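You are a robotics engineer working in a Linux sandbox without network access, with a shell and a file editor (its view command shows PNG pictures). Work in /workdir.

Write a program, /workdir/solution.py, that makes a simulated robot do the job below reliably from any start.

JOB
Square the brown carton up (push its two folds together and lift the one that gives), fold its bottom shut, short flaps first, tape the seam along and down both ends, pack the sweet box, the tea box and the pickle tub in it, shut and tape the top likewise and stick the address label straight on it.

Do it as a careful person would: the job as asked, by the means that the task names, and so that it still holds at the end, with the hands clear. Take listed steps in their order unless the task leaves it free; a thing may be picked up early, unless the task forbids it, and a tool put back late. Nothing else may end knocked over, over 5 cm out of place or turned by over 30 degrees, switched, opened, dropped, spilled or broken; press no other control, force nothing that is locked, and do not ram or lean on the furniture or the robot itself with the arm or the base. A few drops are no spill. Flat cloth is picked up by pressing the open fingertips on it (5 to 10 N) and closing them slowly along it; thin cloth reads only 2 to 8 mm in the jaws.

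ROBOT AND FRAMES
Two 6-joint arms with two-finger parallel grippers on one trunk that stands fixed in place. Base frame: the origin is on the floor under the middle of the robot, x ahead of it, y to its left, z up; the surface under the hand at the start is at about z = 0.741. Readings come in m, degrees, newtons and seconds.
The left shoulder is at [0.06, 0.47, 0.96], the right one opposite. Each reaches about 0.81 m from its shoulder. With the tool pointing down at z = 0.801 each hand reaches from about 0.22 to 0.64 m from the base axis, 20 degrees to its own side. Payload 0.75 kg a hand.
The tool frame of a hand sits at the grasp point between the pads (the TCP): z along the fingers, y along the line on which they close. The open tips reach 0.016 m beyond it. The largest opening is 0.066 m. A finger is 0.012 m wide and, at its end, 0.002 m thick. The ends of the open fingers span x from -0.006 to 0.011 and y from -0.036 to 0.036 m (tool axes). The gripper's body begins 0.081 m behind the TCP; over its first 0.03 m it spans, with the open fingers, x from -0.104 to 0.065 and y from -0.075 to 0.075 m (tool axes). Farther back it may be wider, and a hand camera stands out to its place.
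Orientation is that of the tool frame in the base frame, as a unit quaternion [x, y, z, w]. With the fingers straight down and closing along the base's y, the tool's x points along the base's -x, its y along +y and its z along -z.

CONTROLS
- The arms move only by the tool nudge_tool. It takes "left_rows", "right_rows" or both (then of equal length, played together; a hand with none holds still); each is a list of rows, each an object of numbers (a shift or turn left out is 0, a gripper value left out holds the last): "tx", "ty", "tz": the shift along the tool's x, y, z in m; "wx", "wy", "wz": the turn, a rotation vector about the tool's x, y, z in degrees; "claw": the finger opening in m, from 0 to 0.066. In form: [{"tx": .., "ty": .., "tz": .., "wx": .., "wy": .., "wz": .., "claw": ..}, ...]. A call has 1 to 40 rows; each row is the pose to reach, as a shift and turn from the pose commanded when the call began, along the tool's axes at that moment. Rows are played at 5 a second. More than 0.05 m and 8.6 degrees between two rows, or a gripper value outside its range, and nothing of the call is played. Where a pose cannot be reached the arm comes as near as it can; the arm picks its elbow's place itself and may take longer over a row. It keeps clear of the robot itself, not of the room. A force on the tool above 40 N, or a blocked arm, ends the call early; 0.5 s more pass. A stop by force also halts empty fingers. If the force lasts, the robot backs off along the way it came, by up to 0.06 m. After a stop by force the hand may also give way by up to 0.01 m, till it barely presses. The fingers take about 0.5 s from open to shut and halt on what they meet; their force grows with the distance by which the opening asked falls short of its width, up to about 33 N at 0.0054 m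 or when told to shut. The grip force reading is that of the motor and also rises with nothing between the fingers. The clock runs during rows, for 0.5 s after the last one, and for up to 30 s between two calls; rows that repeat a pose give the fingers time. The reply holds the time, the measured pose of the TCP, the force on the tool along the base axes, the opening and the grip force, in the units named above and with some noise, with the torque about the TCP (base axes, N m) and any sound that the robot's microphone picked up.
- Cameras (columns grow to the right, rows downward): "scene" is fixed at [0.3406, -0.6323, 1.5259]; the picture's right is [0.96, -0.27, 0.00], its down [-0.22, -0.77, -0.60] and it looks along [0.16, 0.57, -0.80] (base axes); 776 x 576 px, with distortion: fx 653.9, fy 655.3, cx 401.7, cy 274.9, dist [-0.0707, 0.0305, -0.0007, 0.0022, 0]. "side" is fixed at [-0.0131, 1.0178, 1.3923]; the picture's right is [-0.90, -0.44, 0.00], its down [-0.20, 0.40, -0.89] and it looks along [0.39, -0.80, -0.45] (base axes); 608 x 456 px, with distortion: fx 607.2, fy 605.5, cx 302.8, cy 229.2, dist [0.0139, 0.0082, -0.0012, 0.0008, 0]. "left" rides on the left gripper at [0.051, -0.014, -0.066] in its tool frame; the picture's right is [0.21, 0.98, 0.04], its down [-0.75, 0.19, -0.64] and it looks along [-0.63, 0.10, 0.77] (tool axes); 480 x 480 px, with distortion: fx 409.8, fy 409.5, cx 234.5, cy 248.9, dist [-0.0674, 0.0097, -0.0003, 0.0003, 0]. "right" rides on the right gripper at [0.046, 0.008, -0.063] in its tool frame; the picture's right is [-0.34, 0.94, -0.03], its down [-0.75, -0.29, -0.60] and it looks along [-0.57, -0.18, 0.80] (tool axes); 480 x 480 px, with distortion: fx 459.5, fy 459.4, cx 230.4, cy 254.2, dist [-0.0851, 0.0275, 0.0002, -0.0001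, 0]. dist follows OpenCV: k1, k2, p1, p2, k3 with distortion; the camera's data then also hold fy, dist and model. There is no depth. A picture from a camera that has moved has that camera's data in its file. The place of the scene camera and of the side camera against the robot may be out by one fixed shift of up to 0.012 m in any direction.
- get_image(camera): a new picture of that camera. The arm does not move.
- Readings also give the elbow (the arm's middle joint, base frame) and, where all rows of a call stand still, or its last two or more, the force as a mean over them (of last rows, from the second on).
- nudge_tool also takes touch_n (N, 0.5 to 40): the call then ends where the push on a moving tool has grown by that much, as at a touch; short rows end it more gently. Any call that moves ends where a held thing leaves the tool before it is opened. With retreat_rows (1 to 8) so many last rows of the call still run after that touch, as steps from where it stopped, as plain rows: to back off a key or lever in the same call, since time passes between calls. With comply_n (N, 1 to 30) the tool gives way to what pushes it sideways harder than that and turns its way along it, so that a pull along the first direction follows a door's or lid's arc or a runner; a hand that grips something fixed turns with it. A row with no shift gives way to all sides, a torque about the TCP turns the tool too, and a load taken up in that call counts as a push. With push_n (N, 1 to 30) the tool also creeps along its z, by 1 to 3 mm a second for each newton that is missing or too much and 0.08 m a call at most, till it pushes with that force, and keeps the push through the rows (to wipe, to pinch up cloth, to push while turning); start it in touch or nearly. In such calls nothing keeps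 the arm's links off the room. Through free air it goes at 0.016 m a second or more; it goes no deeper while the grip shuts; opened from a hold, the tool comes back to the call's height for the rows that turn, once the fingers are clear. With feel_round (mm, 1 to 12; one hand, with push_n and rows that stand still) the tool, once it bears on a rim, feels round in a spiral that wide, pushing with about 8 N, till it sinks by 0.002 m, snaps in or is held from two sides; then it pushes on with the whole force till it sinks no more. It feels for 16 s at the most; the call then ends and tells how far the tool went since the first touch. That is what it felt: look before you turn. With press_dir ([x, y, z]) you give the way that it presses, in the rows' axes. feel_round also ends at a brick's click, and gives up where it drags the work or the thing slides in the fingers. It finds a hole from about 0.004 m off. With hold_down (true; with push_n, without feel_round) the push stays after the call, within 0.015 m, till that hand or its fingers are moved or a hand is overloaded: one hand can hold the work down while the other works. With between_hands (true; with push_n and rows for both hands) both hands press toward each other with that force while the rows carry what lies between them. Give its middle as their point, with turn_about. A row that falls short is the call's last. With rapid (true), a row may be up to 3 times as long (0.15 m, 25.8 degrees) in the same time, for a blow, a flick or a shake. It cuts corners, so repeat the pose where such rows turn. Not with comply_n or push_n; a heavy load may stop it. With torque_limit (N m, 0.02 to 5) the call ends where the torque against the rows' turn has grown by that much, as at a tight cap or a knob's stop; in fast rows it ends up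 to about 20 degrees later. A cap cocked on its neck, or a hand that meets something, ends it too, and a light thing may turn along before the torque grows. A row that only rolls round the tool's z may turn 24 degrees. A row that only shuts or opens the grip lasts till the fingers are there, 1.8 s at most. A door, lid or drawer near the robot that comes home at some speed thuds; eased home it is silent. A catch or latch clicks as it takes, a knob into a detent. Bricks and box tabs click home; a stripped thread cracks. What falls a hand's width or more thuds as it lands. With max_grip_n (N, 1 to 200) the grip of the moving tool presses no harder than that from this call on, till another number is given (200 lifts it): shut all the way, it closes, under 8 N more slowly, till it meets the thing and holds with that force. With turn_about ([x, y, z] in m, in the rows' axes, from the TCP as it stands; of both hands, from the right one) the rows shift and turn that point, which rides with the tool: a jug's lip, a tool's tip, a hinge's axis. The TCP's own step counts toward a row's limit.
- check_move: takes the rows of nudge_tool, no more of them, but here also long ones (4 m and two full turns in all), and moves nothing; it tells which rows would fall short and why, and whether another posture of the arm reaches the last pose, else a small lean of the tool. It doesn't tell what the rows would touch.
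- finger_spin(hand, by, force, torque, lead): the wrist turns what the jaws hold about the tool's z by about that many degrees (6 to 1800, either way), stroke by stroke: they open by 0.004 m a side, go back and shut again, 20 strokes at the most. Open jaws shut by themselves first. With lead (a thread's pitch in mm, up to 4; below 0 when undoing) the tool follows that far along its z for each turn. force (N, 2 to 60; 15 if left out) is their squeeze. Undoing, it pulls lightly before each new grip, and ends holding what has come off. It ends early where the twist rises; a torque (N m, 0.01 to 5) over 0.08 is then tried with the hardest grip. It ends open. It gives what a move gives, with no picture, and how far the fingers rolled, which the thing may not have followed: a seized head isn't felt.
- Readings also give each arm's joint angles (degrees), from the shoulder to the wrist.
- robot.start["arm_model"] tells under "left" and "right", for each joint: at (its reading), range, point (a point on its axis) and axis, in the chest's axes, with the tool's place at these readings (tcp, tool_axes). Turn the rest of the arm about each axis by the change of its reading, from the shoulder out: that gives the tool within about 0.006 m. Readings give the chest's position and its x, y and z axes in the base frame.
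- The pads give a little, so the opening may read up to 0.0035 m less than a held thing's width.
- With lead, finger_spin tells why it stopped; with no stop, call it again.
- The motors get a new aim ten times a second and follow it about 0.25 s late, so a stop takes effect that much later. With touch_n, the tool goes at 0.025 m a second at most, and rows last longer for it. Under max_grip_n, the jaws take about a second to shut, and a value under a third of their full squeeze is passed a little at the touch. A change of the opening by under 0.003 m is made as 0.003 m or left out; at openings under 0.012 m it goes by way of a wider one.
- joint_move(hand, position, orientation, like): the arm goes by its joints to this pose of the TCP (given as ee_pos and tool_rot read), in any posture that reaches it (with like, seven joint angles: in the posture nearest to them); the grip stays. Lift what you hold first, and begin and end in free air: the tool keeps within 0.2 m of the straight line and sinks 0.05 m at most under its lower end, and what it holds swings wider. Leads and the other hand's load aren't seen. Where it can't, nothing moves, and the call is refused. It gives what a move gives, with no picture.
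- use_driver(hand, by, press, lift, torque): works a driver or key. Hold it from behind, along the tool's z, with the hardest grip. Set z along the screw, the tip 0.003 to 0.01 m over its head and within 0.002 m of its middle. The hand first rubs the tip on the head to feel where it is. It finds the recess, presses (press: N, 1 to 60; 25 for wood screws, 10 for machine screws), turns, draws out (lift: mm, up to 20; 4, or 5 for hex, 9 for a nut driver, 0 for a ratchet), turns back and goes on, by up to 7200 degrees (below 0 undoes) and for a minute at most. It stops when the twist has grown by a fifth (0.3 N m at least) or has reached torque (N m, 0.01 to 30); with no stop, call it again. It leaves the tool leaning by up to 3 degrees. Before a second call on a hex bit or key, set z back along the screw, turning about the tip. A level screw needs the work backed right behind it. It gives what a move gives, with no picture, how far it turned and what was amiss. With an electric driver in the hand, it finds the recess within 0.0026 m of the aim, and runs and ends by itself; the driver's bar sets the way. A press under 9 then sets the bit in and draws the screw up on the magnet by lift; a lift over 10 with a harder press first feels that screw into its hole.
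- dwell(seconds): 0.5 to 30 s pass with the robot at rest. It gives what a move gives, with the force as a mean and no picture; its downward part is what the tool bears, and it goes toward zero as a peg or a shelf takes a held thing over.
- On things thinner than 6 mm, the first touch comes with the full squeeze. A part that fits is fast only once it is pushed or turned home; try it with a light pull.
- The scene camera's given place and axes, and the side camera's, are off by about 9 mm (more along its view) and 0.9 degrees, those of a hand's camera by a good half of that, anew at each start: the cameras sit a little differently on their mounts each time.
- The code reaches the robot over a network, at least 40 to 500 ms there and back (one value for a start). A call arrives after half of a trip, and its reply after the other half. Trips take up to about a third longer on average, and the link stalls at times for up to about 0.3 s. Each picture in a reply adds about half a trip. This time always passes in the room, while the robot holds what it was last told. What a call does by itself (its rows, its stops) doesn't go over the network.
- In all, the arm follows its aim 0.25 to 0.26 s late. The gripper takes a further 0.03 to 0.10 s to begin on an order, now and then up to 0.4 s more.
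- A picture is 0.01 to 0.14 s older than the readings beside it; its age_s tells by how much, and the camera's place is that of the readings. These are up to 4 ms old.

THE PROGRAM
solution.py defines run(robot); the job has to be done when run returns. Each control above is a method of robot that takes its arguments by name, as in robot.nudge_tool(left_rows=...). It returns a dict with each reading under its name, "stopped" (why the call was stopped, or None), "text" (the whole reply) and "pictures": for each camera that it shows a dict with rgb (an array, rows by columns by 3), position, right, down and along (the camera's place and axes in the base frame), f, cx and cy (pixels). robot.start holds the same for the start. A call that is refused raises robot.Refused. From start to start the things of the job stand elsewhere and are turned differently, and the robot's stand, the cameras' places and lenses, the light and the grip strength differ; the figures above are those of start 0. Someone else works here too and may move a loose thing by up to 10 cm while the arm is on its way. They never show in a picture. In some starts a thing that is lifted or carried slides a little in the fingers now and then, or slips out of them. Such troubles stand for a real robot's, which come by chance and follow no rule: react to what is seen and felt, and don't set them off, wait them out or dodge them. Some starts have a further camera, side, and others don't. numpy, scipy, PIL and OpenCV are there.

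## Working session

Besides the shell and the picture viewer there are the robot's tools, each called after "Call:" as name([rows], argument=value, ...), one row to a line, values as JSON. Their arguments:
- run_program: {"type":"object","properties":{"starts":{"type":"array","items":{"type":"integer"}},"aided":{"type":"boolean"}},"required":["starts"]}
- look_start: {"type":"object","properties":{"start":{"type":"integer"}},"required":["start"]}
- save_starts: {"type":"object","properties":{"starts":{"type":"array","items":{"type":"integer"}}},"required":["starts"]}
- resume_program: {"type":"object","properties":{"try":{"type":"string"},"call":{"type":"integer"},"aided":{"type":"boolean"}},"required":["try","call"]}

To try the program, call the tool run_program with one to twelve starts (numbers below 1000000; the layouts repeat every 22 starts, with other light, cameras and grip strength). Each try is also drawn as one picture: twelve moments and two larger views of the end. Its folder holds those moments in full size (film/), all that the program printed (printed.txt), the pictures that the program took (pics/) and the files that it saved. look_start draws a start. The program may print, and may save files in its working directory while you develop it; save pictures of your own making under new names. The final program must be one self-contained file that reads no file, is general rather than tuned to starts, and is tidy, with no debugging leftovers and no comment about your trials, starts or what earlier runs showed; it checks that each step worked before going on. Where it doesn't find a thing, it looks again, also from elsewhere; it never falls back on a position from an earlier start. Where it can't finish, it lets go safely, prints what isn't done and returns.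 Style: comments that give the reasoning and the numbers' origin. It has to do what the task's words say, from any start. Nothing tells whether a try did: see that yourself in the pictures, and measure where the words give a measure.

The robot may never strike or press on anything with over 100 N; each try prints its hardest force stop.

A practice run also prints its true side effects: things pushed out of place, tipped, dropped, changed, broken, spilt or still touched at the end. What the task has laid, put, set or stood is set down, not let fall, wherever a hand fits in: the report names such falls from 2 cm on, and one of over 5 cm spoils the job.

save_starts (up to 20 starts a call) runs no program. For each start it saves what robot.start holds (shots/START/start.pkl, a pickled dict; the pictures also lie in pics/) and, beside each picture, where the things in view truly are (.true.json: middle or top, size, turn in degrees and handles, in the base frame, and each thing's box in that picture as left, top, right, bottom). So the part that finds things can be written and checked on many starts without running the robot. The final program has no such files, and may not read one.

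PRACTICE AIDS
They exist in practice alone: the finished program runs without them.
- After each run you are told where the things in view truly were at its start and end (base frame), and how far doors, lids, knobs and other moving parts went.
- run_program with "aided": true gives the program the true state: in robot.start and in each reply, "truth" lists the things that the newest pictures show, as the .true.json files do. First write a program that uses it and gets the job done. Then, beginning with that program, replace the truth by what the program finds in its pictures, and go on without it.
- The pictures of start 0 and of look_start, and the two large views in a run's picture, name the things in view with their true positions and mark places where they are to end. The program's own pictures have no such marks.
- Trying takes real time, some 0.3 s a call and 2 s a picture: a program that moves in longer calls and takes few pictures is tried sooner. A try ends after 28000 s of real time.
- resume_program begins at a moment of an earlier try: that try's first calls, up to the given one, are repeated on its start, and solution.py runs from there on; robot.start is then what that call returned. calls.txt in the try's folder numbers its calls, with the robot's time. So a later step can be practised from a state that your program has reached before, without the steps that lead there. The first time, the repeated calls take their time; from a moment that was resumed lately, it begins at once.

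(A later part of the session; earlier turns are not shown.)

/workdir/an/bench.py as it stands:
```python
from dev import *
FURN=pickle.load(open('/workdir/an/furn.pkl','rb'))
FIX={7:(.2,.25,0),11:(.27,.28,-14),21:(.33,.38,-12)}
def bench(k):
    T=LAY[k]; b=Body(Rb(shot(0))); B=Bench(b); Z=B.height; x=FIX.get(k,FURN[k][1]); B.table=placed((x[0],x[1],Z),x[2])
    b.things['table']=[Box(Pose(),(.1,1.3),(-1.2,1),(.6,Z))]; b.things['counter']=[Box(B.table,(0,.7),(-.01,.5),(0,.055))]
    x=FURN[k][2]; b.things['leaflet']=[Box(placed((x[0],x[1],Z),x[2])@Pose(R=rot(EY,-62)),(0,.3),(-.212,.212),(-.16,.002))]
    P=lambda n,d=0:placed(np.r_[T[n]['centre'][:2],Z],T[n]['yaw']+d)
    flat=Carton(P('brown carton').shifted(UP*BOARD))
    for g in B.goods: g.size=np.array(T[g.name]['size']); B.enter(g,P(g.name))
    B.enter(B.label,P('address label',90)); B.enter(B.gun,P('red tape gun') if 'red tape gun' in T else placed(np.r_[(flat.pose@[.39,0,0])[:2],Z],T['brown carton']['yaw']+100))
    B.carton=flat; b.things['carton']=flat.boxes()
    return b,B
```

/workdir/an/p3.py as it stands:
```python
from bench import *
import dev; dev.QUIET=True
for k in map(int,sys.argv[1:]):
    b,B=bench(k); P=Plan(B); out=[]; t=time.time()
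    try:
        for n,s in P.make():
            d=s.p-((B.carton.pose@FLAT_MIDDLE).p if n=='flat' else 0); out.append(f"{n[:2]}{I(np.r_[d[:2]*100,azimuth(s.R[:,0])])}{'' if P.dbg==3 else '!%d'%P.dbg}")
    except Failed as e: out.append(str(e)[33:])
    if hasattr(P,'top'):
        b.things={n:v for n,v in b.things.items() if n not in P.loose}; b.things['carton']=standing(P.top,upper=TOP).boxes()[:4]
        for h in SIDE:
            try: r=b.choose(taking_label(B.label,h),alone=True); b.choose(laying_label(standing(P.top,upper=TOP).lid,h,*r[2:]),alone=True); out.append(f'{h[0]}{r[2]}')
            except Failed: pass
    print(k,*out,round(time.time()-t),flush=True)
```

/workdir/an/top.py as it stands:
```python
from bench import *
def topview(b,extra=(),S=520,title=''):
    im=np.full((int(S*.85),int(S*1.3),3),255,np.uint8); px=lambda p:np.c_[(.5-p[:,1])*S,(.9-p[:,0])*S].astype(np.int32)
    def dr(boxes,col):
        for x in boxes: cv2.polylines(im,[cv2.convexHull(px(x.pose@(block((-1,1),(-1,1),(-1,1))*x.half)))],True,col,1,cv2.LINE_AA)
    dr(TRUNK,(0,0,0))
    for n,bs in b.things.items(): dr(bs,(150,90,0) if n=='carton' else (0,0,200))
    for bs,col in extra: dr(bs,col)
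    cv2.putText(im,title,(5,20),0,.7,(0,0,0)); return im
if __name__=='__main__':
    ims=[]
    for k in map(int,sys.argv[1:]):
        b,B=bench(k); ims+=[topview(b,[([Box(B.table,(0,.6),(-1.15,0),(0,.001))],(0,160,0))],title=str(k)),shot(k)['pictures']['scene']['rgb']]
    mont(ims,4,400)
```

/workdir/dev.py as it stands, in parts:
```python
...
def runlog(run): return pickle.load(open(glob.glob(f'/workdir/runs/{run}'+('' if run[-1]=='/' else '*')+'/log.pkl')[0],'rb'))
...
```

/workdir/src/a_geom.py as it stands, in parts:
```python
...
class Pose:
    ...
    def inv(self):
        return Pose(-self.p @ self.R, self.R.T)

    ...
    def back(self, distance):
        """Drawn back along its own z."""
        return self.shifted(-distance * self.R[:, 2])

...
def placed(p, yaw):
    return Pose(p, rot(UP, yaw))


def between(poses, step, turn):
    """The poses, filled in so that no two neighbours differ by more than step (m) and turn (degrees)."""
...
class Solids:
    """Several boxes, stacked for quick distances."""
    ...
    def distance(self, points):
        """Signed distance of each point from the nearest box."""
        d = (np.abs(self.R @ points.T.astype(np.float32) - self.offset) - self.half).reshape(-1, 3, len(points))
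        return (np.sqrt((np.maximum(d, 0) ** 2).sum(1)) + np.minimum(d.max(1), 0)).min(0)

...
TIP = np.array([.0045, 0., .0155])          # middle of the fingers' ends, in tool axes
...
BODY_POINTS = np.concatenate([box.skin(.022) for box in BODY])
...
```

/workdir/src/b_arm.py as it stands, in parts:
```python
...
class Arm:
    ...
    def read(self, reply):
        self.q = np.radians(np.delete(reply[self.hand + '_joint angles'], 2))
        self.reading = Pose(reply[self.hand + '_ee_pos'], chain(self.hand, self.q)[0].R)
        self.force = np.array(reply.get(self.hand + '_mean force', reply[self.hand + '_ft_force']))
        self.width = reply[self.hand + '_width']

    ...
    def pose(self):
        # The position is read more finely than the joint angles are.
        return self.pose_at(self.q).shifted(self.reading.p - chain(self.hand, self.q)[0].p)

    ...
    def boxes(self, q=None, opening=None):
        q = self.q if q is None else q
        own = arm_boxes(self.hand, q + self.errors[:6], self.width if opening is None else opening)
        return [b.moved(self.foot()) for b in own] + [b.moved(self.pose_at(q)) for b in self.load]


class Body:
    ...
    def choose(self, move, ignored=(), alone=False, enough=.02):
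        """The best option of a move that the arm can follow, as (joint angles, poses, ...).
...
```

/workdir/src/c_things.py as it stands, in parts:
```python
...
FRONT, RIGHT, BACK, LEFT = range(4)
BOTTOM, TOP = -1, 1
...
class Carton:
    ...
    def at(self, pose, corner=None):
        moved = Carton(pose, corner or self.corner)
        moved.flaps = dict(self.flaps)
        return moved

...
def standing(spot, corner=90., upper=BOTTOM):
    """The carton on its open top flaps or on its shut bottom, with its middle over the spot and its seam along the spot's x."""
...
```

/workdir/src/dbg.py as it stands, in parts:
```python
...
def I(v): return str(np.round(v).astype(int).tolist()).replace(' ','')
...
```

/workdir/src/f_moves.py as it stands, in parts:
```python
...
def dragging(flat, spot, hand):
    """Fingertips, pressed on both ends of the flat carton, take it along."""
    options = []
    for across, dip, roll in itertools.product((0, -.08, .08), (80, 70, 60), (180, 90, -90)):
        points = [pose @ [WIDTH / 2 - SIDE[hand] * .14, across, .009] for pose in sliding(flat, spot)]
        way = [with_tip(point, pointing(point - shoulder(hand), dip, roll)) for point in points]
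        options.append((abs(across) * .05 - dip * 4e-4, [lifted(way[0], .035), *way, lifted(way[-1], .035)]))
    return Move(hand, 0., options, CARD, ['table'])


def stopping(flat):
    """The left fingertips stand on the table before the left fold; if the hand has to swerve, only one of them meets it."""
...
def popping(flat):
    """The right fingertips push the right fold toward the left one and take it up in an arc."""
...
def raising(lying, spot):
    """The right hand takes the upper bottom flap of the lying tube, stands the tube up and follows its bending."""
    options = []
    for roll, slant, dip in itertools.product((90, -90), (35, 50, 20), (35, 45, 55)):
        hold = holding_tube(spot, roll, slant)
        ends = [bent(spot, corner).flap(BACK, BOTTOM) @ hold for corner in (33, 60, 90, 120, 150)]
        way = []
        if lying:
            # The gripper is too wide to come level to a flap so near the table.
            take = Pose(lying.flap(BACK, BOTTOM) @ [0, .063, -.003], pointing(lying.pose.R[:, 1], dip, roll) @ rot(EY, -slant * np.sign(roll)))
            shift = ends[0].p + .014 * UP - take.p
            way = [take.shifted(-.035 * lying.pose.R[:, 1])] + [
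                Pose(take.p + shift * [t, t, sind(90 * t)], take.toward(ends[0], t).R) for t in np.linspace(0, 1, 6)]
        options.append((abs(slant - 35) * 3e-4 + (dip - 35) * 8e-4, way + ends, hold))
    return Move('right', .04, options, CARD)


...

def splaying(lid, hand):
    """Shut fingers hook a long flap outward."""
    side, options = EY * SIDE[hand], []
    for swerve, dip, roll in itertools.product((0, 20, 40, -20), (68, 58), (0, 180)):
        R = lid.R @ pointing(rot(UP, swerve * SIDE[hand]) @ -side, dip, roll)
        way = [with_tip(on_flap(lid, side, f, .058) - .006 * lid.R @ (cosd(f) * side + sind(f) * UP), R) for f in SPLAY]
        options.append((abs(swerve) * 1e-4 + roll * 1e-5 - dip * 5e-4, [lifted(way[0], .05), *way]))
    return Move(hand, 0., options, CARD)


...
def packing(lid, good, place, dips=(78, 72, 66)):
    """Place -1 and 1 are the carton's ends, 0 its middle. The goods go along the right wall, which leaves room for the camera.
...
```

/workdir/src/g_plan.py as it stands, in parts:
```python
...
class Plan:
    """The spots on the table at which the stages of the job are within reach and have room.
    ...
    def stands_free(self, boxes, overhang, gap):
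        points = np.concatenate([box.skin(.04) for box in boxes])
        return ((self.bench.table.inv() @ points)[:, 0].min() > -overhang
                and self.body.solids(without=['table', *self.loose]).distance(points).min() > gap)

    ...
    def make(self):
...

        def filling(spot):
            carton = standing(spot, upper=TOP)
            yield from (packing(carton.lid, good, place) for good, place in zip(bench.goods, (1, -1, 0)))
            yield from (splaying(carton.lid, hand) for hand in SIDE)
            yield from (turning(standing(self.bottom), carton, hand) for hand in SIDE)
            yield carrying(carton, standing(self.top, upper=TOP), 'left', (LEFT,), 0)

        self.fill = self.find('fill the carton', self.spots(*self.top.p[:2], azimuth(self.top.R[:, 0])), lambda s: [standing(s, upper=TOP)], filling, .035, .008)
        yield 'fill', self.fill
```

```bash
cd /workdir && python3 - <<'E'
s=open('src/f_moves.py').read()
s=s.replace('''def splaying(lid, hand):''','''def splayed(spot):
    carton = standing(spot, upper=TOP)
    carton.flaps.update({(FRONT, TOP): -45., (BACK, TOP): -45.})
    return carton


def splaying(lid, hand):''')
open('src/f_moves.py','w').write(s)
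s=open('src/g_plan.py').read()
s=s.replace("[standing(s, upper=TOP)], filling","[splayed(s)], filling")
open('src/g_plan.py','w').write(s)
E
cat > an/p2.py <<'E'
from bench import *
b,B=bench(0); c=splayed(placed((0,0,0),0)); S=Solids([x for x in c.boxes() if x.pose.p[2]>.02])
for g,p in zip(B.goods,(1,-1,0)):
    print(g.name,g.size)
    for cost,w,dip in packing(c.lid,g,p).options:
        d=[S.distance(x@BODY_POINTS) for x in between(w,.02,5)]; m=[x.min() for x in d]; k=int(np.argmin(m))
        if m[k]>-.001: print(' ',dip,'tip',I(w[-1]@TIP*1e3),'wrist',I(w[-1].back(.2).p*1e3),'gap',I(np.array(m)*1e3),I(BODY_POINTS[d[k].argmin()]*1e3))
E
./py an/p2.py
```

```text
sweet box [0.1  0.06 0.04]
  78 tip [58,-19,34] wrist [-15,21,233] gap [110,93,77,63,52,46,42,33,20,12,9,6] [17,76,-76]
  78 tip [56,-19,36] wrist [-30,21,229] gap [103,86,70,55,44,38,33,31,27,17,16,8] [-104,-24,-92]
  78 tip [58,-10,34] wrist [-15,30,233] gap [110,93,77,63,52,46,42,31,20,12,7,5] [66,-28,-80]
  78 tip [56,-10,36] wrist [-30,30,229] gap [103,86,70,55,44,38,33,30,20,11,7,5] [66,-28,-80]
  72 tip [58,-20,34] wrist [-13,42,228] gap [107,90,75,61,51,46,40,28,16,10,7,4] [66,-28,-96]
  72 tip [56,-20,36] wrist [-28,42,224] gap [100,83,67,53,43,38,33,27,18,10,6,2] [66,-28,-96]
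  66 tip [58,-21,34] wrist [-10,62,221] gap [103,87,72,59,50,42,31,19,10,5,0,0] [66,-28,-80]
  66 tip [56,-21,36] wrist [-25,62,217] gap [96,80,64,51,43,38,29,18,9,4,-1,0] [66,-28,-96]
tea box [0.08 0.05 0.04]
  78 tip [-54,-29,37] wrist [18,11,236] gap [112,95,79,64,51,44,40,37,24,15,12,5] [-104,24,-92]
  78 tip [-52,-29,38] wrist [34,11,232] gap [105,88,71,55,43,36,31,28,31,25,14,2] [-104,24,-92]
  78 tip [-54,-20,37] wrist [18,20,236] gap [112,95,79,64,51,44,40,37,24,15,12,9] [17,-76,-76]
  78 tip [-52,-20,38] wrist [34,20,232] gap [105,88,71,55,43,36,31,28,30,20,17,9] [-104,24,-92]
  78 tip [-54,-8,37] wrist [18,32,236] gap [112,95,79,64,51,44,40,32,23,13,5,4] [66,28,-80]
  78 tip [-52,-8,38] wrist [34,32,232] gap [105,88,71,55,43,36,31,28,21,12,5,3] [66,28,-80]
  72 tip [-54,-31,37] wrist [16,32,231] gap [109,92,76,62,50,44,40,34,21,14,11,8] [17,-76,-76]
  72 tip [-52,-31,38] wrist [32,32,227] gap [102,85,68,53,42,36,31,28,27,20,17,13] [66,28,-96]
  72 tip [-54,-22,37] wrist [16,41,231] gap [109,92,76,62,50,44,40,32,21,13,10,7] [66,28,-96]
  72 tip [-52,-22,38] wrist [32,41,227] gap [102,85,68,53,42,36,31,28,21,12,8,5] [66,28,-96]
  72 tip [-52,-10,38] wrist [32,53,227] gap [102,85,68,53,42,36,31,22,12,3,-1,-1] [66,9,-80]
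  66 tip [-54,-32,37] wrist [14,52,224] gap [105,89,73,59,49,44,40,29,17,12,9,5] [66,28,-96]
  66 tip [-52,-32,38] wrist [28,52,220] gap [98,81,65,51,41,36,31,28,18,13,9,5] [66,28,-96]
  66 tip [-54,-23,37] wrist [14,61,224] gap [105,89,73,59,49,44,34,23,13,6,1,-1] [66,9,-96]
pickle tub [0.06 0.06 0.04]
  78 tip [0,-33,25] wrist [0,7,237] gap [131,113,95,78,61,45,33,29,29,29,17,5] [-104,-24,-92]
  78 tip [0,-21,25] wrist [0,19,237] gap [131,113,95,78,61,45,33,29,29,23,18,14] [-104,-24,-92]
  72 tip [0,-43,25] wrist [0,19,231] gap [124,109,92,74,58,43,32,29,29,29,25,13] [-104,-24,-92]
  72 tip [0,-34,25] wrist [0,28,231] gap [124,109,92,74,58,43,32,29,29,25,22,18] [66,-28,-96]
  72 tip [0,-22,25] wrist [0,40,231] gap [122,105,90,74,58,43,32,29,23,14,11,9] [66,-28,-96]
  66 tip [0,-44,25] wrist [0,39,224] gap [117,104,87,70,54,39,30,29,29,25,21,18] [66,-28,-96]
  66 tip [0,-35,25] wrist [0,48,224] gap [116,101,87,70,54,39,30,29,22,18,14,9] [66,-28,-96]
  66 tip [0,-23,25] wrist [0,60,224] gap [112,96,81,68,54,39,30,23,14,7,2,-1] [66,-28,-96]
```

```bash
cd /workdir && (timeout 550 ./py an/p3.py 2 4 7 11 0 9 > /tmp/o1 2>&1 & timeout 550 ./py an/p3.py 12 13 15 16 10 1 > /tmp/o2 2>&1; wait; cat /tmp/o1 /tmp/o2 | tail -24)
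cat > an/p4.py <<'E'
from bench import *
import dev; dev.QUIET=True
for k in map(int,sys.argv[1:]):
    b,B=bench(k); P=Plan(B); g=P.make(); next(g); next(g); flat=B.carton
    def f(x,y,yaw):
        s=placed((x,y,B.height),yaw); ly=flat.at(s@FLAT_MIDDLE.inv())
        if not P.stands_free(ly.boxes(),.07,-1): return '_'
        if not P.stands_free(ly.boxes(),.07,.002): return '#'
        for n,m in(('p',lambda:popping(ly)),('s',lambda:stopping(ly)),('r',lambda:raising(flat.at(ly.pose,20),P.bend)),('d',lambda:dragging(flat,s,'left')),('D',lambda:dragging(flat,s,'right'))):
            try: b.choose(m(),P.loose,True,enough=.004)
            except Failed: return n
        return '.'
    print(k,I((flat.pose@FLAT_MIDDLE).p*100)); 
    for x in(.46,.42,.38,.34,.30): print(x,' | '.join(''.join(f(x,y,yaw) for y in np.arange(.08,-.41,-.04)) for yaw in(-45,-60,-75,-90,-105)))
E
./py an/p4.py 20 8
```

```text
2 bo[40,-8,-40] be[36,-6,-65] fl[0,0,-75] to[40,-8,-40] fi[36,6,-10] l-45 7
4 bo[46,-8,-25]!2 be[46,-6,-65] fl[0,4,-72] to[48,-4,-32] fi[40,2,-2] l0 23
7 bo[40,-6,-25] be[36,-10,-72] fl[0,0,-69]!1 to[42,-6,-25] fi[34,-2,-10] l-60 59
11 bo[38,-6,-25] be[40,-6,-65] fl[11,16,-72] to[38,-8,-32] fi[32,-4,-10] l-60 11
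0 bo[43,-8,-25] be[43,-6,-65] fl[0,0,-93] to[43,-4,-25] fi[39,0,-3] l0 6
9 bo[49,-8,-32]!1 be[45,-6,-65] fl[0,0,-87] to[49,-4,-32]!2 fi[43,4,-2] l0 20
12 bo[46,-10,-25]!2 be[44,-6,-65] fl[0,5,-72] to[48,-6,-32] fi[40,2,-2] 20
13 bo[46,-8,-25]!2 be[46,-6,-65] fl[0,2,-72] to[46,-6,-32] fi[40,2,-2] l0 23
15 bo[40,-6,-25] be[40,-8,-72] fl[8,6,-72] to[40,-4,-25] fi[34,-2,-10] l0 6
16 bo[42,-6,-25] be[40,-6,-65] fl[-5,6,-72] to[40,-2,-25] fi[38,2,-18] l-30 4
10 bo[49,-6,-32]!1 be[47,-4,-65] fl[0,0,-70] to[49,-6,-32] fi[43,4,-2] l0 20
1 bo[40,-6,-25] be[40,-8,-65] fl[0,0,-72] to[40,-4,-25] fi[36,0,-10] l-15 7
20 [32,-35,74]
0.46 ############# | ############# | ############# | #########ssp# | #########ssp#
0.42 __####d###### | _#####ddd#### | #######ddddp# | #########rsp# | ########sssp#
0.38 ________sss## | _______dddds# | ____rrrrrrrp# | #srrrrrrrrrp# | ########sssp#
0.34 _____________ | _____________ | __________rrp | _____rrrrrrp# | ___rrrrrrrss#
0.3 _____________ | _____________ | _____________ | ___________r# | _________ppp#
8 [33,-32,74]
0.46 ############# | ############# | ############# | ############# | #############
0.42 ############# | ############# | ############# | ############# | #############
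0.38 _############ | ############# | ############# | ############# | ##s##########
0.34 _____######## | ____######### | ___rr######## | ##srrrrrrr### | ##srrr###rs##
0.3 _________#### | _________#### | _______rrrr## | ___rrrrrrrrrs | #pppppppppppp
```

```bash
cd /workdir && python3 - <<'E'
s=open('src/f_moves.py').read()
s=s.replace("itertools.product((0, -.08, .08), (80, 70, 60), (180, 90, -90))","itertools.product((0, -.1, .1), (80, 70, 62, 55), (180, 90, -90))").replace("SIDE[hand] * .14, across","SIDE[hand] * .155, across")
s=s.replace("(35, 50, 20), (35, 45, 55))","(35, 50, 20, 0), (35, 45, 55, 65))")
open('src/f_moves.py','w').write(s)
E
(timeout 400 ./py an/p3.py 8 > /tmp/o1 2>&1 & timeout 400 ./py an/p3.py 20 > /tmp/o2 2>&1; wait; cat /tmp/o1 /tmp/o2 | tail -24)
```

```text
8 bo[34,-6,-25] be[38,-6,-65] open the carton 23
20 bo[41,-14,-25] be[39,-6,-58] fl[11,13,-72] to[41,-14,-25] fill the carton l-60 17
```

```bash
cd /workdir && sed -n '/^def main/,$p' exp/e13.py | cut -c1-250 | tail -8; grep -h "^grip" runs/014*/log.txt runs/047*/log.txt | cut -c1-90; grep -h "heard" runs/038*/log.txt | tail -2 | cut -c1-200; python3 - <<'E'
from dev import *
L=runlog('038'); print([k for k in L[2]['reply'] if not k.startswith(('left','right'))])
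E
```

```text
    b.move(R,standing([.46,-.1],-75,85,Z-.001).flap(BACK,BOTTOM)@G); c=true_carton(b); SPY.carton('down'); checkpoint(b,'sq')
    def pf(f,back=0): return with_tip(c.flap(LEFT,BOTTOM,f)@[0,.06,-.005-back],pointing(c.wall(LEFT).R[:,2],np.interp(f,[0,90,130],[10,50,65]),0))
    b.move(L,[pf(0,.03),pf(0)]); cur=0
    for top in(45,70,90,110,130):
        b.move(L,[pf(f) for f in np.linspace(cur,top,6)],step=.015); show(top,L); SPY.carton()
        if top==90: b.robot.get_image(camera='scene')
        cur=top*.25; b.move(L,[pf(f) for f in np.linspace(top,cur,6)],step=.015); SPY.carton('rel')
    b.robot.get_image(camera='scene')
grip #29 r e=[1,1,1] er=[0,0,0] F=[-3,-1,4] w=0.0034
grip 0.0541 [0.103, 0.055, 0.037] 8.8 #230 l e[-1,1,-1] F[0,0,2] C[383,-128,794] y160 t90 
TEXT 164 ['heard: rip']
TEXT 165 ['heard: snap']
['stopped', 'text', 'time', 'chest position', 'chest axes', 'heard', 'truth', 'pictures']
```

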